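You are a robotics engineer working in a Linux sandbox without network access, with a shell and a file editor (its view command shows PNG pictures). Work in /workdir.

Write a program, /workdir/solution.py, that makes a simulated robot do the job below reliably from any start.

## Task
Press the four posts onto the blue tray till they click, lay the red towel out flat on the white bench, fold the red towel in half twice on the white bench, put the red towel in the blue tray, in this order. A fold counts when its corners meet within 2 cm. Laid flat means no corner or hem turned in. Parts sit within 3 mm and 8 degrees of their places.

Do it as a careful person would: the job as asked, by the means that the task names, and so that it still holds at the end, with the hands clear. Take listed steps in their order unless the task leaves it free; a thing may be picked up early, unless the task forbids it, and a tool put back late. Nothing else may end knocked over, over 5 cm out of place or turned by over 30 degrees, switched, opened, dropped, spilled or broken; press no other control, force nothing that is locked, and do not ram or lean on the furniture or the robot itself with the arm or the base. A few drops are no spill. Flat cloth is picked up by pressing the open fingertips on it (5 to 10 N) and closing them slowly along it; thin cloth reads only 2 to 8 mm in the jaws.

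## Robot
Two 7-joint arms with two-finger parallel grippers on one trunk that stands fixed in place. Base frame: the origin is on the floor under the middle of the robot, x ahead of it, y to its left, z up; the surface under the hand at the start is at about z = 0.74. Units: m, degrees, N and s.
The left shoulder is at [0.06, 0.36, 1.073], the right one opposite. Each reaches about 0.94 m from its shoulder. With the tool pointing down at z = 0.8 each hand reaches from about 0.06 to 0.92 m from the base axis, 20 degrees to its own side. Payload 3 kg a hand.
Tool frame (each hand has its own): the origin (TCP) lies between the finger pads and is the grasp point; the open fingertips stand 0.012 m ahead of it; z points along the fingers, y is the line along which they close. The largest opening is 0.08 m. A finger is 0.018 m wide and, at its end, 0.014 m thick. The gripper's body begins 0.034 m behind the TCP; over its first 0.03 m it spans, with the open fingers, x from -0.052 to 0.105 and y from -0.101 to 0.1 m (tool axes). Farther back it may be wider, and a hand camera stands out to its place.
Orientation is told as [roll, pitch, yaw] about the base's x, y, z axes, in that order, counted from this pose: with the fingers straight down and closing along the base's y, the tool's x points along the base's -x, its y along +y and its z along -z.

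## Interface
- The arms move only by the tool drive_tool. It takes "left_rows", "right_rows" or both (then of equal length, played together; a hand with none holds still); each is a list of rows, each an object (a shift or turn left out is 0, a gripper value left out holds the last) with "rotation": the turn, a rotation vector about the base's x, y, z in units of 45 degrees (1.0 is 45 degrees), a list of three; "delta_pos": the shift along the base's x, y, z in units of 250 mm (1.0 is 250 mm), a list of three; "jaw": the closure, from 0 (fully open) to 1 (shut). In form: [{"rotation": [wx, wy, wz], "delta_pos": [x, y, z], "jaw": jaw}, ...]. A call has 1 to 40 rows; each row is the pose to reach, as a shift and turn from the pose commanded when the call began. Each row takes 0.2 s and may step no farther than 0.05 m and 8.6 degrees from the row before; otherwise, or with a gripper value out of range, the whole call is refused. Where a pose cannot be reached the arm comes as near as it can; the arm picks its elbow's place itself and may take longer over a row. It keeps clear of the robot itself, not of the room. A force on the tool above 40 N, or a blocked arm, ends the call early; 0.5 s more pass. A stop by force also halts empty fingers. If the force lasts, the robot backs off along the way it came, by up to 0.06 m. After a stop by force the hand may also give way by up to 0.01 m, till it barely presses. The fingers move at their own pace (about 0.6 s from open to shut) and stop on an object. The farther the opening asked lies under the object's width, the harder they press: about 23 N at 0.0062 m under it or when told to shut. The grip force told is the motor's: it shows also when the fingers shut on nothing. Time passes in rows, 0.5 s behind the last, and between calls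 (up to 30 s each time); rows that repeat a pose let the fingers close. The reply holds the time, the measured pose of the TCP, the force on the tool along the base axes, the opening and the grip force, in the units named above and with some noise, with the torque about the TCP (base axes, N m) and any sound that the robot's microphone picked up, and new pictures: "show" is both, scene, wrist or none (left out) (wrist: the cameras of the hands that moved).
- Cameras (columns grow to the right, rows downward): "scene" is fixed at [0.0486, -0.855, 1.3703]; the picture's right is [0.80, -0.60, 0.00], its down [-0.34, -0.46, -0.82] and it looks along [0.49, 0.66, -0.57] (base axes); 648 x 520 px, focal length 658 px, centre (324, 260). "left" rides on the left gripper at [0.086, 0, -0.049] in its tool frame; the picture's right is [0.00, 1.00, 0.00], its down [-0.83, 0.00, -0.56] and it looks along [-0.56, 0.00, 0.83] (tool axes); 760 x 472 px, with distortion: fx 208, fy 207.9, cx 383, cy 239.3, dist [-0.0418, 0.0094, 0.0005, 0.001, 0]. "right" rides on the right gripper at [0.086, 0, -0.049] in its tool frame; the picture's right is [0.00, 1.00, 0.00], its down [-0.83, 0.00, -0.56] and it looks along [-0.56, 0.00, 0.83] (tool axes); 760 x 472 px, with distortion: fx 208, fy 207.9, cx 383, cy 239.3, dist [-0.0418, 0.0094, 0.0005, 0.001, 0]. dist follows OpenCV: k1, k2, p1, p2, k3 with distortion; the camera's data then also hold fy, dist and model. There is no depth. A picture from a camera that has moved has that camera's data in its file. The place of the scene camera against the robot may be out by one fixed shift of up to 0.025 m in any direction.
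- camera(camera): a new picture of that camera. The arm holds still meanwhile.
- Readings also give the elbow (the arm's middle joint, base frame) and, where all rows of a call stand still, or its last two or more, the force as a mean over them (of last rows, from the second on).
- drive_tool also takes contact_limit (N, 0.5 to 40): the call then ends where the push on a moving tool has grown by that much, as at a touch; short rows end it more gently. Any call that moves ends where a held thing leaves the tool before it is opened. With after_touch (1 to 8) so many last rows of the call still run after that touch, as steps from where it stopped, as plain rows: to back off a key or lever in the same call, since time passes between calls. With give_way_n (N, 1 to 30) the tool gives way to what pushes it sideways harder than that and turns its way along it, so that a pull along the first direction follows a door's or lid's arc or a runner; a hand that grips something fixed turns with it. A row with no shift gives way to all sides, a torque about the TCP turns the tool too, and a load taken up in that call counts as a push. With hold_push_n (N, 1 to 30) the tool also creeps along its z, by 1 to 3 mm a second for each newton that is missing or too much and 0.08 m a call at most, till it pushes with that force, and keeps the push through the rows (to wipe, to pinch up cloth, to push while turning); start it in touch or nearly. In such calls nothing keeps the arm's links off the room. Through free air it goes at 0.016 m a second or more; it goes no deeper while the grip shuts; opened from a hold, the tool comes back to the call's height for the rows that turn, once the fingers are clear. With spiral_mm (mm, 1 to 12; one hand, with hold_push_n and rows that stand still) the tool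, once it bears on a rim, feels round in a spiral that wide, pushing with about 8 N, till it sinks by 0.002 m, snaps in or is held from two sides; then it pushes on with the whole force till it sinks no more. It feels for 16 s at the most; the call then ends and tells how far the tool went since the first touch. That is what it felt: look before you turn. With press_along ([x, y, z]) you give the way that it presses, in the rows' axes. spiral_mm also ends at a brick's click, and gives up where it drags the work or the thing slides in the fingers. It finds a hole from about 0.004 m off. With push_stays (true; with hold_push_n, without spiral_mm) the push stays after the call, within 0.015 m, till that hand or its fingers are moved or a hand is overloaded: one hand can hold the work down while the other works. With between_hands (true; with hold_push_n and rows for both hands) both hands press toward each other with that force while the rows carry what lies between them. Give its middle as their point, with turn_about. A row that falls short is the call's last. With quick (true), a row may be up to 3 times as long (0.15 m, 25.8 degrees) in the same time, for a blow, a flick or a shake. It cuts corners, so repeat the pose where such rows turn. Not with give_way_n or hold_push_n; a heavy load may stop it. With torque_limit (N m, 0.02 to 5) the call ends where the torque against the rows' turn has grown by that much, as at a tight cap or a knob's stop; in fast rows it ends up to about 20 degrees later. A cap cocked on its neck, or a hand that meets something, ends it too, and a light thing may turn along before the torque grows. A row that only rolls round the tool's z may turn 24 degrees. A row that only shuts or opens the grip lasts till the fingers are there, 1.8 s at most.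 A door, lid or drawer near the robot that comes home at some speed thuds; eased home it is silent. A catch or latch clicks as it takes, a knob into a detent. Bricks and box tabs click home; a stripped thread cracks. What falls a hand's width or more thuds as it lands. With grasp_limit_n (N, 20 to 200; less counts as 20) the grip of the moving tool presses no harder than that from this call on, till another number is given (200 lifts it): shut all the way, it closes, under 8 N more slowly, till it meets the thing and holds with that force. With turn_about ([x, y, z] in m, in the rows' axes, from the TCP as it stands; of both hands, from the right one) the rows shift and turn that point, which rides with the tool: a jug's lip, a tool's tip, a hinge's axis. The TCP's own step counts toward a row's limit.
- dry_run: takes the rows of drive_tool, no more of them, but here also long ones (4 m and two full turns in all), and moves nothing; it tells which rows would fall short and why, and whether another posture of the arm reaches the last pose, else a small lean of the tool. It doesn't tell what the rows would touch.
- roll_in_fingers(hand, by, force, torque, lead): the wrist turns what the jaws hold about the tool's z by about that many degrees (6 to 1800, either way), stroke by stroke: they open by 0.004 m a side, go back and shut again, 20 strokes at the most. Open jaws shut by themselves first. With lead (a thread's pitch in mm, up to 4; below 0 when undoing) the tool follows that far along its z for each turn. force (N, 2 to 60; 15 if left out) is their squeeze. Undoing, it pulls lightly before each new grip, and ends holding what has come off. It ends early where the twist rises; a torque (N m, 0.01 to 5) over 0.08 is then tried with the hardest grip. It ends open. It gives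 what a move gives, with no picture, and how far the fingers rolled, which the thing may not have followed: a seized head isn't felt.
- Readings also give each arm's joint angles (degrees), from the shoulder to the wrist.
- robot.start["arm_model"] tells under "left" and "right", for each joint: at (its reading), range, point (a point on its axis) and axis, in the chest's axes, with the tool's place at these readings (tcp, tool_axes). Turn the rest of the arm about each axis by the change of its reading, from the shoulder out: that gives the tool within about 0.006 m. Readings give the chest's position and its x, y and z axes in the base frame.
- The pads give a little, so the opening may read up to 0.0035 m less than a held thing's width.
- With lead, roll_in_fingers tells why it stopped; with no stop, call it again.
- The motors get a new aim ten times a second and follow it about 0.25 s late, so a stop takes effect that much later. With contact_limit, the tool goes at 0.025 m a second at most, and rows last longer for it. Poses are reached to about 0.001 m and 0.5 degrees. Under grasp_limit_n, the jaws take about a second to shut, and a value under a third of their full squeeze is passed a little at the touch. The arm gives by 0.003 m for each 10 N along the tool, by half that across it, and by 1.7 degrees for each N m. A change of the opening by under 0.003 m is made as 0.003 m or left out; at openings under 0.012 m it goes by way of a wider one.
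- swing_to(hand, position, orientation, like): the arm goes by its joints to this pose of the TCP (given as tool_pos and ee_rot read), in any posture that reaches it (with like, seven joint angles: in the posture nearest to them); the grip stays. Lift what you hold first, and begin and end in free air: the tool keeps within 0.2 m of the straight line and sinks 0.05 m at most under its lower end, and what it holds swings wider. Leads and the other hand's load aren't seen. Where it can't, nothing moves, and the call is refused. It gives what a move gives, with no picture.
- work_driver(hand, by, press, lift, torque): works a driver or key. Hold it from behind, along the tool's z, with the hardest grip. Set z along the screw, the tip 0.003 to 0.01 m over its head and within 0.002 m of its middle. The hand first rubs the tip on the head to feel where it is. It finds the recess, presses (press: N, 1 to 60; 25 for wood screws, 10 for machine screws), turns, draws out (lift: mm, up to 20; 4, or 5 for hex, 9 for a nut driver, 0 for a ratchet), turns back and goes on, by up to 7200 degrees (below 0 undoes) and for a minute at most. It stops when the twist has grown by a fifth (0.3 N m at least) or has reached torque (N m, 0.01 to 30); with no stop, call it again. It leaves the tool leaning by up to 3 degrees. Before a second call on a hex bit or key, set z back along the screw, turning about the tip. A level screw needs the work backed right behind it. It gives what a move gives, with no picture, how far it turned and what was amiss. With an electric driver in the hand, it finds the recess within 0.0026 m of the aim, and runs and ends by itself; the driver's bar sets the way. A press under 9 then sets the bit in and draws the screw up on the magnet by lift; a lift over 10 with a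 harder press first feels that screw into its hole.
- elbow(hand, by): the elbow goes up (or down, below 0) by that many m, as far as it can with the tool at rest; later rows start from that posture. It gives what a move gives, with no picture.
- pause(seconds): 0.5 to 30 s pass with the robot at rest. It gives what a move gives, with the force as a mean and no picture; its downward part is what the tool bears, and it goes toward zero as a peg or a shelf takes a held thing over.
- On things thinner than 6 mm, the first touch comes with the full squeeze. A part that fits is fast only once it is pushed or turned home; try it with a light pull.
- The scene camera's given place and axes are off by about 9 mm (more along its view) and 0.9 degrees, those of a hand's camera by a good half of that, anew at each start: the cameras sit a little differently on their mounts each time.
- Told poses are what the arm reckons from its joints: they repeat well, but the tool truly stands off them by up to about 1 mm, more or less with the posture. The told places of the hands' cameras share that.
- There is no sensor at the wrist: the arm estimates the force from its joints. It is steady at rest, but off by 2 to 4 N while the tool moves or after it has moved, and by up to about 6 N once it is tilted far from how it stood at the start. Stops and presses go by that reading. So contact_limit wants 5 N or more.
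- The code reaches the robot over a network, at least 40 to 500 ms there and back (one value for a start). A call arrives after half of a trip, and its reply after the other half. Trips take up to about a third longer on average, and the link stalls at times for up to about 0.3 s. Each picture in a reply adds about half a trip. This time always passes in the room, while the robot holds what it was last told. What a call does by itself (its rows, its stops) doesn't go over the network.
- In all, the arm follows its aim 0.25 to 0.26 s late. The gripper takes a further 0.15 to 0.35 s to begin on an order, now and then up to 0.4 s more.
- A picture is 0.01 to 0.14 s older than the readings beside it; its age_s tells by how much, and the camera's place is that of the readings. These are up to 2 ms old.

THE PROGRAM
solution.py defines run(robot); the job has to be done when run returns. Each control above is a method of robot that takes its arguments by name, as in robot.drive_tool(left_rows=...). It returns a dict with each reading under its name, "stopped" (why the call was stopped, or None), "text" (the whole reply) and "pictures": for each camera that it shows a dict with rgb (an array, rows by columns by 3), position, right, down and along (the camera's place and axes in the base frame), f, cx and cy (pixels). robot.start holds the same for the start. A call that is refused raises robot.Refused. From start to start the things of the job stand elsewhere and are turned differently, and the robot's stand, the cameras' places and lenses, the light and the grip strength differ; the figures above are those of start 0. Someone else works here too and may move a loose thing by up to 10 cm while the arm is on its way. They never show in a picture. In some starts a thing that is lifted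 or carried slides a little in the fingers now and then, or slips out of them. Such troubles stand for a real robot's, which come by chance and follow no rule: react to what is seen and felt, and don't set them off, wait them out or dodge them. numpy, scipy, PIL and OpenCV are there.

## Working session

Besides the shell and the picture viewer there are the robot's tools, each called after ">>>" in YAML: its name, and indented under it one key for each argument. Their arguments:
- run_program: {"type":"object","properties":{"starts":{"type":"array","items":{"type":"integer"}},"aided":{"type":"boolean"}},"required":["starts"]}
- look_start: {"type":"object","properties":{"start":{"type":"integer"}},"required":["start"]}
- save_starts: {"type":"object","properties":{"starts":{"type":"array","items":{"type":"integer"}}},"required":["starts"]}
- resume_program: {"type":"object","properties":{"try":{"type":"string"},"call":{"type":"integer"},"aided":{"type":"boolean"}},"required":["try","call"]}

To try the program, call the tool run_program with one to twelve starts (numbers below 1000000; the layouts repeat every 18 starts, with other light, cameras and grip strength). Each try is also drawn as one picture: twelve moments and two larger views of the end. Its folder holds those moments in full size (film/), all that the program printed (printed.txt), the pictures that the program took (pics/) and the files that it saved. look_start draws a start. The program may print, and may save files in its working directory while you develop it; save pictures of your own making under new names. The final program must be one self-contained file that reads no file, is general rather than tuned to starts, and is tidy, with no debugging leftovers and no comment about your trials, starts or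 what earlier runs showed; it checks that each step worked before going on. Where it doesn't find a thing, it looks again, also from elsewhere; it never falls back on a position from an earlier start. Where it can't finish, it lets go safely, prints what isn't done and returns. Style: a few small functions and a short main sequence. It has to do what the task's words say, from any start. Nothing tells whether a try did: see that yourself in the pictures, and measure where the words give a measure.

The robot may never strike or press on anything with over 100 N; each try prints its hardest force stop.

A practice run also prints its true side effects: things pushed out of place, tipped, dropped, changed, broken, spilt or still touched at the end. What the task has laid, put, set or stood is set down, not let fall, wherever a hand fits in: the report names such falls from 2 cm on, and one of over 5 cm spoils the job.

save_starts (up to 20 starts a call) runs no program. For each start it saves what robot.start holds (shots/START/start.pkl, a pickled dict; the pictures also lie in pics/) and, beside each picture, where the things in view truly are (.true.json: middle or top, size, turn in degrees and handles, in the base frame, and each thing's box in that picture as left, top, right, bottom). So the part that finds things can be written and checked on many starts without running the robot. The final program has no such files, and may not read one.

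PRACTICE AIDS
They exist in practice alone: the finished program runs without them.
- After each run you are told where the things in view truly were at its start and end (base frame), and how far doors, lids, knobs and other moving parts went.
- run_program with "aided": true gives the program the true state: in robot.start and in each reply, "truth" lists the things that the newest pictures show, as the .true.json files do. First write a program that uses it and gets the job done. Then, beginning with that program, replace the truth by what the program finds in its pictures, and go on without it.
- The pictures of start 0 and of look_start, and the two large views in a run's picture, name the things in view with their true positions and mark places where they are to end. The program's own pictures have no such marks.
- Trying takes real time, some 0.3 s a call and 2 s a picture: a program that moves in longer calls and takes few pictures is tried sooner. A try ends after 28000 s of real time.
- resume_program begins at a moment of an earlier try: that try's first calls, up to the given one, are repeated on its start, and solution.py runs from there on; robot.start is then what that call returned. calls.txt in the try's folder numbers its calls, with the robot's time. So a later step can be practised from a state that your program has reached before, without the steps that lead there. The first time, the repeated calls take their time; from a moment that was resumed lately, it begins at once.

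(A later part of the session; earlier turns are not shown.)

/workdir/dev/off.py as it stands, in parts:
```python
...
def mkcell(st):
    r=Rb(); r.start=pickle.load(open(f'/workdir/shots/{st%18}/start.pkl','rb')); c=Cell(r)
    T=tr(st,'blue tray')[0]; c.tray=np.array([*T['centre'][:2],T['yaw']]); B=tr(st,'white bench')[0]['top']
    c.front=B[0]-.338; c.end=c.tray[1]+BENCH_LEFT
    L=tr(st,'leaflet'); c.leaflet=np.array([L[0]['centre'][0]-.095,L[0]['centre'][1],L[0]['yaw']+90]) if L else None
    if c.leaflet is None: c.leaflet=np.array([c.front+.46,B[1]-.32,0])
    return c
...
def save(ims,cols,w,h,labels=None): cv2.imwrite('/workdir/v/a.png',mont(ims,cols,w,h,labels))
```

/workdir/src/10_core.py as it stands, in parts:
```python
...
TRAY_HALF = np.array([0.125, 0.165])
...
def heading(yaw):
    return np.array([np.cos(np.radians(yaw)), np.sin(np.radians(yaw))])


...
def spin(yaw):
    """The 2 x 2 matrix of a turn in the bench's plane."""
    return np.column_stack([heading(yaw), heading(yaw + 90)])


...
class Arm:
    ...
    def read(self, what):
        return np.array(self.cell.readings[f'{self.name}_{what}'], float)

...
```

```bash
cd /workdir; cat src/20_vision.py src/30_posts.py
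```

```text
# ---------------------------------------------------------------- pictures

class View:
    """A white-balanced picture and the camera that took it."""

    def __init__(self, picture, mount=np.zeros(6)):
        self.picture = picture
        rgb = cv2.GaussianBlur(picture['rgb'].astype(np.float32), (0, 0), .6) + 1
        grey = rgb[(rgb.min(2) > .65 * rgb.max(2)) & (rgb[..., 1] > 60)]
        self.rgb = rgb / np.median(grey / grey[:, 1:2], 0) if len(grey) else rgb
        self.lens = np.array([[picture['f'], 0, picture['cx']], [0, picture.get('fy', picture['f']), picture['cy']],
                              [0, 0, 1]], float)
        self.distortion = np.array(picture.get('dist', np.zeros(5)), float)
        self.correct(mount)

    def correct(self, mount):
        """Place the camera by its told pose and a correction (shift, turn) in its own axes."""
        told = np.column_stack([self.picture[key] for key in ('right', 'down', 'along')])
        self.eye = self.picture['position'] + told @ mount[:3]
        self.axes = told @ Rotation.from_rotvec(mount[3:]).as_matrix()

    def pixels(self, points):
        local = (np.asarray(points) - self.eye) @ self.axes
        x, y = np.moveaxis(local[..., :2] / np.maximum(local[..., 2:], 1e-3), -1, 0)
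        k1, k2, p1, p2, _ = self.distortion
        square = x * x + y * y
        gain = 1 + k1 * square + k2 * square ** 2
        bent = np.stack([x * gain + 2 * p1 * x * y + p2 * (square + 2 * x * x),
                         y * gain + 2 * p2 * x * y + p1 * (square + 2 * y * y)], -1)
        return bent * np.diag(self.lens)[:2] + self.lens[:2, 2]

    def spots(self, pixels, z=BENCH):
        """Where the rays through pixels meet the level z."""
        flat = cv2.undistortPoints(np.reshape(pixels, (-1, 1, 2)).astype(float), self.lens, self.distortion)[:, 0]
        rays = np.c_[flat, np.ones(len(flat))] @ self.axes.T
        return self.eye[:2] + rays[:, :2] * (z - self.eye[2]) / np.minimum(rays[:, 2:], -1e-3)

    def sample(self, points):
        """The colours at a grid (rows, columns, 3) of points; 0 outside the picture."""
        return cv2.remap(self.rgb, self.pixels(points).astype(np.float32), None, cv2.INTER_LINEAR)

    def outlines(self, has_colour, least=25):
        mask = has_colour(cv2.resize(self.rgb, None, fx=2, fy=2)).astype(np.uint8)
        found = cv2.findContours(mask, cv2.RETR_EXTERNAL, cv2.CHAIN_APPROX_NONE)[0]
        return [outline[:, 0] / 2 - .25 for outline in found if cv2.contourArea(outline) >= 4 * least]

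    def holds(self, outline):
        return outline.min() > 1 and (outline.max(0) < np.array(self.rgb.shape[1::-1]) - 2).all()


def is_yellow(rgb):
    r, g, b = np.moveaxis(rgb, -1, 0)
    return (g - b > .3 * g) & (g > .62 * r) & (r > 25) & (r > .95 * g)


def is_blue(rgb):
    r, g, b = np.moveaxis(rgb, -1, 0)
    return (b - r > .27 * b) & (b > 1.12 * g) & (b > 18)


def box_round(spots):
    """Middle, long side, short side and direction of the long side of the least rectangle round spots."""
    middle, (a, b), yaw = cv2.minAreaRect((1000 * spots).astype(np.float32))
    return np.array(middle) / 1000, max(a, b) / 1000, min(a, b) / 1000, yaw + 90 * (b > a)


def area_of(spots):
    return cv2.contourArea((1000 * spots).astype(np.float32)) / 1e6


def rings(profile, angles=range(0, 360, 15)):
    """Points on circles (place along x, radius) about the x axis; angles count from the top."""
    return np.array([[(x, *(radius * heading(angle))[::-1]) for angle in angles] for x, radius in profile])


# A post's surface, with its socket toward +x.
POST = rings([(POST_LENGTH / 2, POST_RADIUS)] + [(-POST_LENGTH / 2 + .006 * (1 - heading(a)[1]), POST_RADIUS * heading(a)[0])
                                                 for a in (0, 20, 40, 60, 75, 90)]).reshape(-1, 3)
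FAN = np.column_stack([heading(angle) for angle in range(0, 360, 15)])


def lying(post, points=POST, floor=BENCH):
    """Points of a post that lies at (x, y, direction of its socket), in the base frame."""
    return np.concatenate([points[..., :2] @ spin(post[2]).T + post[:2], points[..., 2:] + floor + POST_RADIUS], -1)


def overhang(view, outline, points):
    """By how many pixels the picture of a convex body stands out over an outline, in each direction."""
    return (view.pixels(points) @ FAN).max(0) - (outline @ FAN).max(0)


def socket_signs(view, post, floor):
    """How plainly the picture shows this post's ring, and its hole where that faces the camera."""
    facing = int(bearing([view.eye[2] - floor, (view.eye[:2] - post[:2]) @ heading(post[2] + 90)]))
    skin = rings([(x, POST_RADIUS) for x in np.arange(.005, .0181, .0005)], range(facing - 40, facing + 41, 8))
    shade = view.sample(lying(post, skin, floor))[..., 0].mean(1) + 1
    ring = (1 - 2 * shade[5:-5] / (shade[:-10] + shade[10:])).max()
    hole = lying(post, rings([(POST_LENGTH / 2, .002)]), floor)
    shown = unit(view.eye - hole[0, 0])[:2] @ heading(post[2])
    darkness = 1 - view.sample(hole)[..., 0].mean() / np.median(shade)
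    return min(ring, .04), np.clip(shown - .15, 0, .3) * (darkness - .18 - .4 * shown)


def find_posts(cell, view):
    """The posts that lie in full view, as (pose, outline, how sure its direction is)."""
    found = []
    for outline in filter(view.holds, view.outlines(is_yellow)):
        middle, length, _, yaw = box_round(view.spots(outline, BENCH + POST_RADIUS))
        if not .04 < length < .11 or cell.clearance(np.r_[middle, BENCH + .03]) < -.012 or middle[1] < cell.tray[1] - .3:
            continue
        if any(np.linalg.norm(view.spots(outline, TRAY_RIM + .03) - cell.pins()[pin], axis=1).min() < .016 for pin in cell.fitted):
            continue
        floor = floor_at(cell, middle)
        fits = [least_squares(lambda post: overhang(view, outline, lying(post, floor=floor)), [*middle, yaw + flip],
                              x_scale=[.001, .001, 3], max_nfev=12) for flip in (0, 180)]
        signs = [sum(socket_signs(view, fit.x, floor)) - .15 * fit.fun.std() for fit in fits]
        best = fits[int(np.argmax(signs))]
        size = np.linalg.norm(np.ptp(outline, axis=0))
        if best.fun.std() < .3 + .022 * size and abs(best.fun.mean()) < .6 + .03 * size:
            found.append((best.x, outline, abs(signs[0] - signs[1])))
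    return found


def floor_at(cell, spot):
    return TRAY_FLOOR if cell.tray is not None and cell.beside_tray(spot) < 0 else BENCH


def find_tray(view):
    """The tray's middle and the direction of its short sides, or None."""
    for outline in sorted(view.outlines(is_blue, 800), key=len, reverse=True):
        spots = view.spots(outline, TRAY_RIM - .004)
        middle, length, width, yaw = box_round(spots)
        if np.abs([width, length] - 2 * TRAY_HALF).max() < .028 and area_of(spots) > .75 * length * width:
            return np.array([*middle, yaw + 90])
    return None


def find_leaflet(view):
    """The middle of the leaflet's foot and the way it leans, from the two blue figures low on it; or None."""
    figures = []
    for outline in filter(view.holds, view.outlines(is_blue, 80)):
        spots = view.spots(outline, BENCH + .055)
        if .004 < area_of(spots) < .04:
            moments = cv2.moments(outline.astype(np.float32))
            figures.append(view.spots([moments['m10'] / moments['m00'], moments['m01'] / moments['m00']], BENCH + .055)[0])
    for left, right in sorted(itertools.permutations(figures, 2), key=lambda pair: pair[0][0] + pair[1][0]):
        yaw = wrap(bearing(left - right) - 90)
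        if abs(np.linalg.norm(left - right) - .202) < .018 and abs(yaw) < 30:
            return np.array([*((left + right) / 2 - .035 * heading(yaw)), yaw])
    return None


def level_grid(xs, ys, z=BENCH):
    return np.stack(np.meshgrid(xs, ys, [z], indexing='ij'), -1)[:, :, 0]


def find_front(view, y):
    """The x of the bench's front edge near y: the first long, sharp step from the dark floor to the bright top."""
    xs = np.arange(.2, .62, .002)
    shade = np.log(view.sample(level_grid(xs, np.arange(y - .25, y + .25, .004)))[..., 1] + 5)
    smooth = cv2.blur(shade, (9, 3))
    grain = cv2.blur(np.abs(shade - cv2.blur(shade, (5, 5))), (9, 3))
    plain = np.median(smooth - 8 * grain, axis=1)
    seen = np.median(shade, axis=1) > np.log(6)
    return xs[4 + np.argmax((plain[8:] - plain[:-8]) * seen[:-8])]


def find_end(cell, view):
    """The y of the bench's left edge, by the wall: the sharpest step into shade there."""
    ys = cell.tray[1] + BENCH_LEFT + np.arange(-.04, .2, .002)
    shade = np.log(view.sample(level_grid(cell.front + np.arange(.03, .45, .004), ys))[..., 1] + 5)
    steps = np.median(np.where(shade[:, 6:] > np.log(6), shade[:, :-6] - shade[:, 6:], 0), axis=0)
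    log('end', ys[3 + steps.argmax()], steps.max())  # DEV
    return ys[3 + steps.argmax()] if steps.max() > .12 else cell.end


def find_pin(view, guess):
    """The place of the bare pin near a guess: a grey disc amid the blue. Or None."""
    steps = np.arange(-32, 33) * .0005
    r, _, b = np.moveaxis(view.sample(level_grid(guess[0] + steps, guess[1] + steps, PIN_TOP - .002)), -1, 0)
    blue = np.clip((b - r) / (b + 1) / .45, 0, 1).astype(np.float32)
    radii = np.hypot(*np.meshgrid(steps[17:-17], steps[17:-17]))
    disc, ring = radii < .0038, (radii > .0045) & (radii < .007)
    match = cv2.matchTemplate(blue, (ring / ring.sum() - disc / disc.sum()).astype(np.float32), cv2.TM_CCORR)
    log('pin match', match.max())  # DEV
    return guess + steps[15:-15][list(np.unravel_index(match.argmax(), match.shape))] if match.max() > .36 else None


def shows_yellow(view, points):
    """Whether a post's colour fills the places of a grid of points in the picture."""
    return np.mean(is_yellow(view.sample(points))) > .9


def find_heap(cell, view):
    """The spots that the crumpled towel covers, as a tree to search; or None."""
    spots = level_grid(cell.front + np.arange(0, BENCH_DEPTH, .004), np.arange(cell.tray[1], cell.end, .004), BENCH + .015)
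    r, g, _ = np.moveaxis(view.sample(spots), -1, 0)
    red = cv2.morphologyEx(((r > 1.6 * g) & (r > 20)).astype(np.uint8), cv2.MORPH_OPEN, np.ones((2, 2)))
    red = cv2.morphologyEx(red, cv2.MORPH_CLOSE, np.ones((7, 7))) > 0
    return cKDTree(spots[red][:, :2]) if red.any() else None


def calibrate(cell, views):
    """Correct the mounts of the hands' cameras so that all their views agree on where the posts lie."""
    arms = list(views)
    sights = [(arms.index(arm), view, *sight) for arm in arms for view in views[arm] for sight in find_posts(cell, view)]
    posts, matched = [], []
    for camera, view, post, outline, _ in sorted(sights, key=lambda sight: -sight[4]):
        gaps = [np.linalg.norm(post[:2] - known[:2]) for known in posts]
        if min(gaps, default=1) > .03:
            posts.append(post)
            gaps.append(0)
        matched.append((camera, view, int(np.argmin(gaps)), outline))

    def errors(x):
        parts = [x[:12] / np.tile([.004, .004, .006, .006, .006, .006], 2)]
        for camera, view, index, outline in matched:
            view.correct(x[6 * camera:6 * camera + 6])
            ahead, behind = overhang(view, outline, lying(x[12 + 3 * index:15 + 3 * index])).reshape(2, -1)
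            parts += [ahead - behind, .2 * (ahead + behind - np.mean(ahead + behind))]
        return np.concatenate(parts)

    scale = np.r_[np.tile([.001] * 3 + [.003] * 3, 2), np.tile([.001, .001, 3], len(posts))]
    x = least_squares(errors, np.r_[np.zeros(12), np.ravel(posts)], loss='soft_l1', x_scale=scale, max_nfev=25).x
    for camera, arm in enumerate(arms):
        arm.mount = x[6 * camera:6 * camera + 6]
        for view in views[arm]:
            view.correct(arm.mount)
    counts = np.bincount([index for _, _, index, _ in matched], minlength=len(posts))
    log('calibrated', x[:12], counts, x[12:].reshape(-1, 3))  # DEV
    return [x[12 + 3 * index:15 + 3 * index] for index in np.argsort(-counts)[:4] if counts[index] > 1]


# ---------------------------------------------------------------- looking round

def first(things):
    return next((thing for thing in things if thing is not None), None)


def overviews(arm, ys):
    """Pictures from high over the front of the bench, taken as they are asked for."""
    for y in ys:
        if arm.swing([[(.42, y, 1.08, 0, 15)]]) is not None:
            yield arm.look()


def locate_tray(cell):
    """Look for the tray with the right hand, from over its last place and then from elsewhere."""
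    for view in overviews(cell.right, np.array([0, .15, -.15, .3]) + (-.3 if cell.tray is None else cell.tray[1])):
        tray, cell.leaflet = find_tray(view), first([find_leaflet(view), cell.leaflet])
        if tray is not None:
            if cell.tray is not None:
                tray[2] = cell.tray[2] + wrap(2 * (tray[2] - cell.tray[2])) / 2
            cell.tray = tray
            log('tray', tray, 'leaflet', cell.leaflet)  # DEV
            return view
    raise Unfinished('the tray was not found')


def survey(cell):
    """Find the tray, the leaflet and the bench's edge, and correct both cameras on the posts."""
    views = [View(cell.robot.start['pictures'][name]) for name in ('right', 'left', 'scene')]
    cell.tray, cell.leaflet = first(map(find_tray, views)), first(map(find_leaflet, views[:2]))
    if cell.tray is not None:
        cell.left.park()
    view = locate_tray(cell)
    if cell.leaflet is None:
        closer = (cell.right.look_at(cell.tray[:2] + [.2, y], .4) for y in (.1, 0))
        cell.leaflet = first(map(find_leaflet, filter(None, closer)))
    cell.front, cell.end = find_front(view, cell.tray[1] + .2), cell.tray[1] + BENCH_LEFT
    x, y = np.mean([post[:2] for post, _, _ in find_posts(cell, view)] or [cell.tray[:2] + [0, .3]], 0)
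    views = {}
    for arm in (cell.left, cell.right):
        arm.other.park()
        views[arm] = list(overviews(arm, [y + .1 * arm.side]))
        for yaw, tilt, z in ((-60, 10, .92), (60, 10, .92), (0, 30, 1.0)):
            ways = [[(*([min(x, reach), y] + .03 * heading(yaw)), z, yaw, tilt)] for reach in (.62, .55, .48)]
            if arm.swing(ways, extra=[0, 1, 2]) is not None:
                views[arm].append(arm.look())
    cell.loose = calibrate(cell, views)
    cell.heap = first(find_heap(cell, view) for view in views[cell.left])
    locate_tray(cell)


# ---------------------------------------------------------------- the posts

# A lying post is taken with the hand leaning toward its socket; a quarter turn then stands it on the socket.
PICK_TILT, FIT_TILT = -27, 63
GRIP_HEIGHT, GRIP_BACK, POST_OPENING = 0.0165, 0.0065, 0.042
AXIS_OFFSET, SOCKET_DROP = GRIP_HEIGHT - POST_RADIUS, GRIP_BACK + POST_LENGTH / 2
# Grips are (tilt, turn from the post's axis); a post that is hemmed in is taken by its ends.
FIT_GRIP, ANY_GRIP = [(PICK_TILT, 0)], list(itertools.product((10, -10, -27, 30), (0, 180)))
END_GRIP = list(itertools.product((0, 20, -20), (90, -90)))


def way_down(pose):
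    return [raised(pose, height) for height in (.15, .07, 0)]


def way_to_post(cell, post, tilt=PICK_TILT, flip=0):
    spot = post[:2] - GRIP_BACK * heading(post[2]) * abs(heading(flip)[0])
    return way_down([*spot, floor_at(cell, post[:2]) + GRIP_HEIGHT, post[2] + flip, tilt])


def opening_for(flip):
    return POST_OPENING if abs(heading(flip)[0]) > .5 else .074


def holds_post(arm):
    return arm.read('grip_force') > 5 and arm.read('grip_width') > .0155


def take_post(cell, arm, post, way):
    """Go down a way and take the post, if it still lies there as believed. Tells whether it is held."""
    opening = opening_for(way[0, 3] - post[2])
    arm.move(way[1:2], opening=opening)
    view, floor = arm.look(), floor_at(cell, post[:2])
    core = rings([(x, .6 * POST_RADIUS) for x in np.linspace(-.023, .025, 9)], (-90, 0, 90))
    there = shows_yellow(view, lying(post, core, floor))
    log('there', there, socket_signs(view, post + [0, 0, 180], floor))  # DEV
    if there and socket_signs(view, post + [0, 0, 180], floor)[1] > .02:
        cell.loose.append(post + [0, 0, 180])
    elif there:
        arm.move([raised(way[2], .028)])
        if not arm.move(way[2:], contact_limit=12)['stopped']:
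            arm.set_jaws([0, 0])
        if not holds_post(arm):
            arm.set_jaws([opening])
    arm.move(way[:1], speed=.15)
    return holds_post(arm)


def lay_post_down(cell, arm, tilt, flip):
    """Lay the held post on a free spot, turned so that the right hand can take it well. Returns its pose."""
    spots = level_grid(cell.front + np.arange(.08, .34, .04), cell.tray[1] + np.arange(.1, .7, .04))[..., :2].reshape(-1, 2)
    room = np.min([cell.beside_tray(spots), cell.from_heap(spots),
                   *(np.linalg.norm(spots - post[:2], axis=1) for post in cell.loose)], 0)
    reach = np.abs(np.linalg.norm(spots - cell.right.shoulder, axis=1) - .55)
    for spot in spots[np.argsort(.1 * reach - np.minimum(room, .09))[:16]]:
        picks = [way_to_post(cell, np.array([*spot, yaw])) for yaw in range(0, 360, 30)]
        handy = cell.right.plan(picks, swing=False, worst=1, opening=POST_OPENING, alone=True)
        ways = [way_to_post(cell, np.array([*spot, way[0, 3]]), tilt, flip) for _, _, way in handy]
        way = arm.swing(ways, worst=1.5, opening=opening_for(flip)) if ways else None
        if way is not None:
            arm.move([raised(way[2], .045)])
            arm.move(way[2:], contact_limit=12)
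            arm.set_jaws([opening_for(flip) - .012, opening_for(flip)])
            arm.move(way[:1])
            return np.array([*spot, way[0, 3] - flip])
    raise Unfinished('there is no room to lay a post down')


def held_offset(arm, view):
    """Where the held post stands from the TCP; None if it has slid or leans, or shows its hole."""
    pose = arm.pose
    top = pose[2] + POST_LENGTH - SOCKET_DROP - .006
    for outline in view.outlines(is_yellow, 600):
        middle, length, width, _ = box_round(view.spots(outline, top))
        if np.linalg.norm(middle - pose[:2]) < .02: log('held', (middle - pose[:2]) @ spin(pose[3]), length, width)  # DEV
        crown = level_grid(middle[0] + np.linspace(-.004, .004, 5), middle[1] + np.linspace(-.004, .004, 5), top)
        if np.linalg.norm(middle - pose[:2] + AXIS_OFFSET * heading(pose[3])) < .0045 and length < 1.15 * width:
            shade = view.sample(crown)[..., 0]
            return middle - pose[:2] if shade.min() > .6 * shade.max() and shows_yellow(view, crown) else None
    return None


def push_home(arm, seat):
    """Lower the post over its pin, feeling for the pin if it lands on it, and press. Tells whether it clicked."""
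    arm.move([raised(seat, .04), raised(seat, .022)], speed=.1)
    replies = [arm.move([raised(seat, .005)], speed=.02, contact_limit=8)]
    feel = {'spiral_mm': 4} if arm.pose[2] > seat[2] + .009 else {}
    for options in ({'hold_push_n': 22, **feel}, {'hold_push_n': 30}):
        if not any('snap' in reply.get('heard', '') for reply in replies) and (feel or arm.pose[2] > seat[2] - .008):
            replies.append(arm.cell.call('drive_tool', right_rows=[{}] * 7, press_along=[0, 0, -1], **options))
            feel = {}
    return any('snap' in reply.get('heard', '') for reply in replies)


def fit_post(cell, index):
    """Press the post in the right hand onto a pin. Tells whether it clicked home."""
    arm = cell.right
    for _ in range(2):
        guess, ways = cell.pins()[index], []
        for yaw in range(0, 360, 10):
            seat = np.array([*(guess + AXIS_OFFSET * heading(yaw)), TRAY_RIM + SOCKET_DROP, yaw, FIT_TILT])
            beside = seat + [*(.045 * heading(yaw)), .04, 0, 0]
            ways.append([raised(beside, .1), beside, raised(seat, .04), seat])
        way = arm.swing(ways, opening=.034)
        if way is None or not holds_post(arm):
            return False
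        arm.move(way[1:2])
        view = arm.look()
        pin, offset = find_pin(view, guess), held_offset(arm, view)
        log('pin', pin, guess, offset)  # DEV
        clicked = pin is not None and offset is not None and push_home(arm, np.array([*(pin - offset), *way[-1, 2:]]))
        if clicked:
            arm.set_jaws([.034, .034])
            cell.fitted.append(index)
            cell.tray[:2] += (pin - guess) / 2
        arm.move([[*arm.pose[:2], way[1, 2], *way[1, 3:]], way[0]], speed=.12)
        if clicked or offset is None:
            return clicked
        locate_tray(cell)
    return False


def reach_for_post(cell):
    """Swing over the nearest post that can be taken for fitting, else over one that can be taken at all."""
    posts = sorted(cell.loose, key=lambda post: np.linalg.norm(post[:2] - cell.right.shoulder))
    for grips, arm in [(FIT_GRIP, cell.right), *itertools.product((ANY_GRIP, END_GRIP), (cell.right, cell.left))]:
        options = {'worst': 1.3 if grips is FIT_GRIP else 2.5, 'opening': opening_for(grips[0][1])}
        for post in posts:
            cell.loose = [other for other in posts if other is not post]
            ways = [way_to_post(cell, post, *grip) for grip in grips]
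            if arm.plan(ways, swing=False, alone=True, **options):
                arm.other.park()
                way = arm.swing(ways, **options)
                if way is not None:
                    return arm, post, way, grips is FIT_GRIP
    raise Unfinished(f'{4 - len(cell.fitted)} of the posts could not be found or reached')


def look_for_posts(cell, last):
    """Look at the loose posts afresh: from close over a spot, and from further round if some are missing."""
    sights = []
    cell.left.park()
    rounds = [(cell.tray[:2] + shift, .36) for shift in ((0, .25), (0, 0), (-.1, .4), (.15, .35))]
    for spot, distance in [(last, .26), *rounds]:
        view = cell.right.look_at(spot, distance, yaws=(-30, 0, 30))
        sights += find_posts(cell, view) if view else []
        cell.loose = []
        for post, _, _ in sorted(sights, key=lambda sight: -len(sight[1])):
            if all(np.linalg.norm(post[:2] - known[:2]) > .018 for known in cell.loose):
                cell.loose.append(post)
        if len(cell.loose) + len(cell.fitted) >= 4:
            break
    log('posts', np.array(cell.loose))  # DEV


def fit_posts(cell):
    """Press the four posts home, the far pins first. A post that lies unhandily is first laid elsewhere."""
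    last = cell.tray[:2] + [0, .25]
    for _ in range(18):
        if len(cell.loose) + len(cell.fitted) < 4:
            look_for_posts(cell, last)
        arm, post, way, for_fitting = reach_for_post(cell)
        last = post[:2]
        if take_post(cell, arm, post, way) and for_fitting:
            bare = set(range(4)) - set(cell.fitted)
            fit_post(cell, max(bare, key=lambda index: np.linalg.norm(cell.pins()[index] - arm.shoulder)))
        if holds_post(arm):
            cell.loose.append(lay_post_down(cell, arm, way[0, 4], way[0, 3] - post[2]))
        if len(cell.fitted) == 4:
            return
    raise Unfinished(f'{4 - len(cell.fitted)} of the posts could not be fitted')
```

```bash
cd /workdir; cat dev/lg.sh dev/pv.py dev/tE.py dev/seq.py; ls runs | tail -30; ls runs/046_start0 | head -80; cat runs/046_start0/printed.txt | tail -30
```

```text
d=$(ls -d /workdir/runs/* | tail -1); echo $d; grep -E "${1:-TOWEL|PINCH|HOLD|SHIFT|Error|line |VARIANT|REFUSED|NEAR}" $d/log.txt | sed 's/, / /g; s/0\././g' | cut -c1-${2:-220}
exec(open('/workdir/dev/off.py').read())
d=sorted(glob.glob('/workdir/runs/*'))[-1] if len(sys.argv)<4 else glob.glob('/workdir/runs/'+sys.argv[3]+'*')[0]
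fs=sorted(glob.glob(d+'/p*.pkl')); sel=eval(sys.argv[1]); cols=int(sys.argv[2])
fs=[f for f in fs if int(f.split('/')[-1][1:4]) in sel]; ims=[]
for f in fs:
    v=load(f); im=np.ascontiguousarray(v.picture['rgb'][...,::-1]); im=cv2.resize(im,None,fx=2,fy=2,interpolation=cv2.INTER_CUBIC); c=truthc(v)
    if c is not None:
        for k,p in enumerate(v.pixels(c)): u=tuple((2*p+.5).round().astype(int).clip(-5000,5000).tolist()); cv2.circle(im,u,4,(0,255,0),1); cv2.putText(im,str(k),(u[0]+5,u[1]+5),0,.6,(255,255,0),2)
    ims.append(im[0:750,0:1000] if 'scene' in f else im[330:810,446:1086] if v.pose[2]<.9 else im[100:760,320:1200])
w=1560//cols; save(ims,cols,w,w*3//4,[f.split('/')[-1][:-4] for f in fs])
exec(open('/workdir/dev/off.py').read())
ims=[];labs=[]
for a in sys.argv[1:]:
    run,n,z=(a.split(':')+['.75'])[:3]; run=glob.glob('/workdir/runs/'+run+'*')[0]; fs=sorted(glob.glob(run+'/p*.pkl')); f=fs[int(n)-1 if int(n)>0 else int(n)]; v=load(f)
    t=[t for t in v.truth if t['name']=='red towel'][0]; h=.17 if t['lies_open']<.35 else .25 if t['lies_open']<.6 else .34
    im,to=rect(v,t['centre'][:2],h,h/250,float(z)); marks(im,to,v); ims.append(im); labs.append(f[14:]); print(t['corners'])
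save(ims,min(3,len(ims)),500,500,labs)
# overview pictures of the spreading, one row per run
exec(open('/workdir/dev/off.py').read())
import re
def seq(run):
    L=open(run+'/log.txt').read().split('\n'); out=[]; last=None; on=False
    for l in L:
        if 'STAGE posts' in l: on=True
        m=re.search(r'kept (\d+) (\w+)',l)
        if m: last='%s/p%03d_%s.pkl'%(run,int(m[1]),m[2])
        if on and 'TOWEL seen' in l: out.append([last,None,[]])
        if out and 'HOLD' in l and 'None' not in l: out[-1][1]=l
        if out and ('PINCH' in l or 'SPAN' in l or 'stopped in' in l or 'TAKE' in l): out[-1][2].append(l)
        if out and 'SPOTS' in l: out[-1].append(eval(l.split('SPOTS')[1]))
    return out
if __name__=='__main__':
  ims=[];labs=[]; N=int(sys.argv[1])
  for run in sys.argv[2:]:
    st=int(run.split('start')[1]); c=mkcell(st); c.end=tr(st,'white bench')[0]['top'][1]+.615
    S=seq(run)[:N]
    for f,h,p,*sp in S:
        v=load(f); o=Outline(c,v); im,to=rect(v,[c.front+.29,c.tray[1]+.5],[.36,.42],.002); marks(im,to,v)
        for k in o.corners: cv2.putText(im,'%.1f'%k.merit,to(k.tip+.035*heading(k.outward)),0,.4,(0,0,0),1)
        lab=f.split('/')[-2][4:]+' '+f.split('/')[-1][1:4]
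        if h:
            a=re.findall(r'\[[^\]]*\]',h); s=eval(a[1]); e=eval(a[2]); lab+=' '+''.join(n[0] for n in eval(a[0]))
            cv2.arrowedLine(im,to(np.array(s[:2])),to(np.array(s[:2])+.05*heading(s[3])),(255,0,255),2); cv2.arrowedLine(im,to(np.array(e[:2])),to(np.array(e[:2])+.05*heading(e[3])),(255,200,0),1)
        for q in (sp[0] if sp else []): cv2.circle(im,to(np.array(q)),7,(255,0,255),1)
        lab+=' '+' '.join(('P' if 'PINCH' in q else 'S'+q.split()[-1][1:5] if 'SPAN' in q else '!') for q in p)
        ims.append(im); labs.append(lab)
    cols=5 if N>5 else N
    for k in range(-len(S)%cols): ims.append(np.zeros_like(im)); labs.append('')
  save(ims,cols,380,326,labs)
035_start1
036_start1
037_start1
038_start1
039_start1
040_start1
041_start1
042_start1
043_start1
044_start1
045_start1
046_start0
046_start12
046_start13
046_start14
046_start15
046_start17
046_start3
046_start4
046_start5
046_start6
046_start7
046_start8
047_start1
048_start1
049_start1
050_start1
051_start1
052_start1
053_start1
calls.txt
film
film.png
log.txt
p001_right.pkl
p002_left.pkl
p003_left.pkl
p004_left.pkl
p005_left.pkl
p006_right.pkl
p007_right.pkl
p008_right.pkl
p009_right.pkl
p010_right.pkl
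p011_right.pkl
p012_right.pkl
p013_right.pkl
p014_right.pkl
p015_right.pkl
p016_right.pkl
p017_right.pkl
p018_right.pkl
p019_right.pkl
p020_left.pkl
p021_left.pkl
p022_left.pkl
p023_left.pkl
p024_left.pkl
p025_right.pkl
p026_left.pkl
p027_left.pkl
p028_right.pkl
p029_left.pkl
p030_left.pkl
p031_right.pkl
p032_left.pkl
p033_left.pkl
p034_right.pkl
p035_left.pkl
p036_right.pkl
p037_left.pkl
p038_left.pkl
p039_right.pkl
p040_left.pkl
p041_right.pkl
p042_left.pkl
p043_right.pkl
p044_left.pkl
p045_right.pkl
p046_right.pkl
p047_right.pkl
p048_left.pkl
p049_left.pkl
p050_right.pkl
p051_left.pkl
p052_left.pkl
p053_left.pkl
p054_right.pkl
p055_left.pkl
pics
printed.txt
solution.py
FAILED
```

```bash
cd /workdir; cat dev/off.py dev/tA.py dev/all.sh; grep -E "TOWEL|BELOW|AIM|PINCH|HOLD" runs/049_start1/log.txt | sed 's/, / /g; s/0\././g' | cut -c1-230
```

```text
import glob,json,sys
exec(''.join(open(f).read() for f in sorted(glob.glob('/workdir/src/[1-8]*.py'))))
np.set_printoptions(precision=4,suppress=True,linewidth=200)
log=lambda *a: print(*a) if VERB[0] else None
VERB=[0]
def tr(st,name):
    for c in ('scene','right','left'):
        T=[t for t in json.load(open(f'/workdir/shots/{st%18}/pics/000_{c}.true.json'))['things'] if t['name']==name]
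        if T: return T
class Rb: pass
def mkcell(st):
    r=Rb(); r.start=pickle.load(open(f'/workdir/shots/{st%18}/start.pkl','rb')); c=Cell(r)
    T=tr(st,'blue tray')[0]; c.tray=np.array([*T['centre'][:2],T['yaw']]); B=tr(st,'white bench')[0]['top']
    c.front=B[0]-.338; c.end=c.tray[1]+BENCH_LEFT
    L=tr(st,'leaflet'); c.leaflet=np.array([L[0]['centre'][0]-.095,L[0]['centre'][1],L[0]['yaw']+90]) if L else None
    if c.leaflet is None: c.leaflet=np.array([c.front+.46,B[1]-.32,0])
    return c
def load(f):
    p=pickle.load(open(f,'rb')); v=View(p[0],p[2]); v.truth=p[1]; v.pose=p[3]; return v
def why(arm,ways,opening=.04,n=3):
    ways=np.array([[w[0],*w] for w in ways],float); W=np.repeat(ways,len(POSTURES),0); seeds=np.tile(POSTURES,(len(ways),1))
    seeds[:,0]-=arm.side*bearing((W[:,0,:2]-arm.shoulder).T)
    q,alive=arm.inverse(W[:,0],seeds,rounds=20); P=densify(W,.04,12); out=[]; worst=np.zeros(len(W)); wi=[None]*len(W)
    for k in range(P.shape[1]):
        if not alive.any(): break
        idx=np.where(alive)[0]; q[idx],ok=arm.inverse(P[idx,k],q[idx]); d=arm.discomfort(q[idx],opening,alone=True)
        for i,o,dd in zip(idx,ok,d):
            c,r=arm.spheres(q[i][None],opening); g=(arm.cell.clearance(c)-r)[0]
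            info=(k,P.shape[1],P[i,k].round(2).tolist(),q[i].round().tolist(),'reach' if not o else 'gap %d %.3f'%(g.argmin(),g.min()))
            if not o or np.isinf(dd): alive[i]=False; out.append(info)
            elif dd>worst[i]: worst[i]=dd; wi[i]=info
    print(arm.name,'alive',alive.sum())
    for o in sorted(out,key=lambda o:-o[0])[:3*n:3]: print('   dies',o)
    for i in sorted(np.where(alive)[0],key=lambda i:worst[i])[:1]: print('   best',worst[i].round(2),wi[i])
import sys; sys.path.insert(0,'/workdir/dev'); from mont import mont
def truthc(v):
    for t in v.truth or []:
        if t['name']=='red towel': return np.array(t['own_corners'])
def rect(v,mid,half,px,z=.742):
    half=np.zeros(2)+half
    im=v.sample(level_grid(mid[0]-np.arange(-half[0],half[0],px),mid[1]-np.arange(-half[1],half[1],px),z))
    im=np.ascontiguousarray(np.clip(im*200/max(np.percentile(im,85),1),0,255).astype(np.uint8)[...,::-1])
    return im,(lambda p: tuple(int(round(a)) for a in ((np.array(mid[:2])-np.array(p[:2])+half)/px)[::-1]))
def marks(im,to,v):
    c=truthc(v)
    if c is not None:
        for k,p in enumerate(c):
            u=to(v.spots(v.pixels(p),.742)[0]); cv2.circle(im,u,3,(0,255,0),1); cv2.putText(im,str(k),(u[0]+4,u[1]+4),0,.45,(255,0,0),1)
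def fingers(im,to,x,y,yaw,op):
    for s in (-1,1):
        P=[to(np.array([x,y])+spin(yaw)@[a,s*b]) for a,b in ((-.009,op/2),(.009,op/2),(.009,op/2+.014),(-.009,op/2+.014))]
        cv2.polylines(im,[np.array(P)],True,(255,0,0),1)
def save(ims,cols,w,h,labels=None): cv2.imwrite('/workdir/v/a.png',mont(ims,cols,w,h,labels))
exec(open('/workdir/dev/off.py').read())
import os
towel_truth=lambda *a:None
class Fake(Outline):
    def __init__(s,mid,facing,size):
        s.middle=mid; sg=np.array([(1,-1),(1,1),(-1,1),(-1,-1)])
        s.corners=[Corner(mid+spin(facing)@(g*size/2),facing+bearing(g),0,1) for g in sg]
        s.rim=np.array([c.tip for c in s.corners]); s.area=np.prod(size)
def after(hold,size,rng): e=hold.stations[-1]; return Fake(e[:2]-(size[0]/2-.015)*heading(e[3])+rng.uniform(-.012,.012,2),e[3]+rng.uniform(-3,3),size)
def desc(h): return 'none' if not h else '%.2f %.2f %4.0f>%.2f %.2f %4.0f %s'%(*h.start[[0,1,3]],*h.stations[-1][[0,1,3]],[round(float(p[0]),1) for p in h.plans.values()])
def explain(options,steps,drift,n=3):
    if not os.environ.get('WHY'): return
    for cost,end,h in sorted(options,key=lambda o:o[0])[:n]:
        print('   option %.1f'%cost,h.start.round(2),end.round(2),{a.name:s.round(2).tolist() for a,s in h.spots.items()})
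        st_=course(h.start,end,steps,drift)
        for arm,spot in h.spots.items():
            ways=[]
            for turn,tilt,_ in h.pinches[arm].styles:
                grip=leaning(arm,spot,0,h.corners[arm].outward+turn)+[0,0,0,0,tilt]; poses=carried(arm,grip,h.start,st_)
                ways.append([above(grip),grip,*poses,above(poses[-1])])
            why(arm,ways,h.pinches[arm].opening,1)
        VERB[0]=1; h.plan(end,steps,drift); VERB[0]=0
def chain(st,seed):
    rng=np.random.default_rng(seed*100+st)
    c=mkcell(st); c.end=tr(st,'white bench')[0]['top'][1]+.615; c.fitted=[0,1,2,3]; t0=time.time()
    side=(180,0)[seed%2]; line='%2d f%.2f y%.2f %3d'%(st,c.front,c.tray[1],side)
    t=Fake(np.array([max(c.front+.2,.56) if side else .5,c.tray[1]+.48]),side+rng.uniform(-15,15),TOWEL); steps=trailing(.336)
    O=two_handed(c,[(k,ANY_PINCH) for k in t.corners[:2]],TOWEL,steps,t.middle); h=best_hold(O,steps,4,.7); line+=' | '+desc(h)
    if not h: print(line); return explain(O,steps,.7,2)
    t=after(h,TOWEL,rng)
    for size in (TOWEL,):
        folded=np.array([size[1]/2,size[0]]); steps=doubling(size[1]-.014); k=t.as_rectangle(size,.03)
        O=[o for pair in (k[:2],k[2:]) for o in two_handed(c,[(q,TOP_PINCH) for q in pair],folded,steps,t.middle)]; h=best_hold(O,steps,16,.7); line+=' | '+desc(h)
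        if not h: print(line); return explain(O,steps,.7,3)
        t=after(h,folded,rng)
    print(line,'%.0fs'%(time.time()-t0))
if __name__=='__main__':
  for st in map(int,sys.argv[1:]):
    for seed in eval(os.environ.get('SEEDS','0,1')): chain(st,seed)
cd /workdir; (python3 $1 0 1 2 3 4 5 6 7 8 > /tmp/a.txt &  python3 $1 9 10 11 12 13 14 15 16 17 > /tmp/b.txt; wait); cat /tmp/a.txt /tmp/b.txt
   1 TOWEL  [[.754 -.036 .741] [.401 -.031 .741] [.403 -.027 .761] [.746 -.037 .745]] .5 .761 {'03': 8 '12': 4}
   6 TOWEL seen [[.754 -.036 .741] [.401 -.031 .741] [.403 -.027 .761] [.746 -.037 .745]] .5 .761 {'03': 8 '12': 4}
   6 HOLD ['right' 'left'] [.7048 .0913 .0 -2.2447] [.46 .1009 .008 -2.2447] [.6 .5829]
  19 AIM right 0 [.0024 .0048] .001
  21 AIM left 0 [-.0021 -.0012] .0048
  68 PINCH ['right' 'left'] [.0032 .0076]
  68 TOWEL taken [[.703 -.023 .748] [.405 -.03 .741] [.406 -.025 .761] [.703 -.018 .767]] .45 .775 {'03': 5 '12': 5}
  95 TOWEL up [[.701 -.023 .88] [.46 -.037 .741] [.465 -.034 .76] [.7 -.018 .899]] .37 .906 {'03': 5 '12': 6}
 122 BELOW right [.4577 -.034] [-.0073 -.0074] length .2018
 126 BELOW left [.4602 .2026] [-.0148 -.0249] length .207
 126 TOWEL near [[.577 -.02 .81] [.46 -.037 .741] [.465 -.034 .76] [.576 -.012 .829]] .28 .835 {'03': 8 '12': 6}
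 159 TOWEL down [[.509 -.023 .75] [.452 -.04 .741] [.454 -.035 .758] [.508 -.016 .769]] .26 .774 {'01': 59 '02': 56 '03': 7 '12': 5 '13': 61 '23': 57}
 177 TOWEL away [[.465 -.033 .76] [.451 -.039 .741] [.449 -.033 .747] [.461 -.025 .752]] .26 .764 {'01': 15 '02': 16 '03': 9 '12': 6 '13': 17 '23': 14}
 187 TOWEL seen [[.465 -.033 .76] [.451 -.039 .741] [.449 -.033 .747] [.461 -.025 .752]] .26 .764 {'01': 15 '02': 16 '03': 9 '12': 6 '13': 17 '23': 14}
 187 HOLD ['right'] [.5854 .081 .0 -3.2245] [.6287 -.2645 .012 -92.0] [.0]
 195 AIM right 0 [-.0002 .0] .0007
 221 PINCH ['right'] [.004]
 223 TOWEL taken [[.475 -.045 .761] [.46 -.05 .741] [.458 -.047 .747] [.469 -.039 .752]] .23 .782 {'01': 16 '02': 17 '03': 8 '12': 4 '13': 14 '23': 14}
 252 TOWEL hung [[.551 .044 .775] [.614 -.027 .741] [.559 .017 .75] [.558 .036 .761]] .1 .926 {'01': 95 '02': 28 '03': 11 '12': 70 '13': 84 '23': 19}
 255 TOWEL hung [[.551 .044 .775] [.614 -.027 .741] [.559 .017 .75] [.559 .036 .761]] .1 .926 {'01': 95 '02': 28 '03': 11 '12': 70 '13': 84 '23': 19}
 289 TOWEL down [[.483 -.193 .76] [.595 -.109 .746] [.528 -.135 .746] [.478 -.174 .751]] .22 .786 {'02': 73 '03': 20 '12': 72 '23': 63}
 329 TOWEL end [[.482 -.201 .76] [.595 -.116 .746] [.526 -.143 .746] [.476 -.182 .75]] .23 .785 {'02': 73 '03': 20 '12': 74 '23': 63}
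```

```bash
cd /workdir; python3 dev/seq.py 5 runs/046_start0 runs/046_start3 runs/046_start4 runs/046_start5 runs/046_start6 runs/046_start8; ls -la v
```

```text
total 20712
drwxr-xr-x 2 agent agent    4096 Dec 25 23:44 .
drwxr-xr-x 9 agent agent    4096 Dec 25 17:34 ..
-rw-r--r-- 1 agent agent 4881148 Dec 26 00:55 a.png
-rw-r--r-- 1 agent agent 4192971 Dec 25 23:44 b.png
-rw-r--r-- 1 agent agent 2894436 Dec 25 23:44 c.png
-rw-r--r-- 1 agent agent 4696656 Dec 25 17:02 m0.png
-rw-r--r-- 1 agent agent 4528759 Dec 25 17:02 m1.png
```

```bash
cd /workdir; cat > dev/tF.py <<'E'
exec(open('/workdir/dev/off.py').read())
ims=[];labs=[]
for st in range(18):
    c=mkcell(st); im=np.full((300,380,3),255,np.uint8); to=lambda p:(int((c.tray[1]+.85-p[1])/.003),int((c.front+.75-p[0])/.003))
    poly=lambda P,col: cv2.polylines(im,[np.array([to(p) for p in P])],True,col,1)
    sq=np.array([(1,1),(1,-1),(-1,-1),(-1,1)])
    poly([(c.front,-1),(c.front,1),(c.front+.67,1),(c.front+.67,-1)],(0,0,0)); poly(c.tray[:2]+(sq*TRAY_HALF)@spin(c.tray[2]).T,(255,0,0))
    poly([c.leaflet[:2]+s*.21*heading(c.leaflet[2]+90) for s in (1,-1)],(0,150,0))
    for a in (c.left,c.right): cv2.circle(im,to(a.shoulder),int(.8/.003),(180,180,180))
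    for k in range(4):
        n=c.tray[2]+90*k; g=c.tray[:2]+(TRAY_HALF[k%2]+.18)*heading(n)
        if heading(n)[1]>.2: cv2.circle(im,to(g),int(.153/.003),(0,0,255) if k%2==0 else (0,160,255))
    ims.append(im); labs.append(str(st))
save(ims,5,380,300,labs)
E
python3 dev/tF.py
```

```text
(no output)
```

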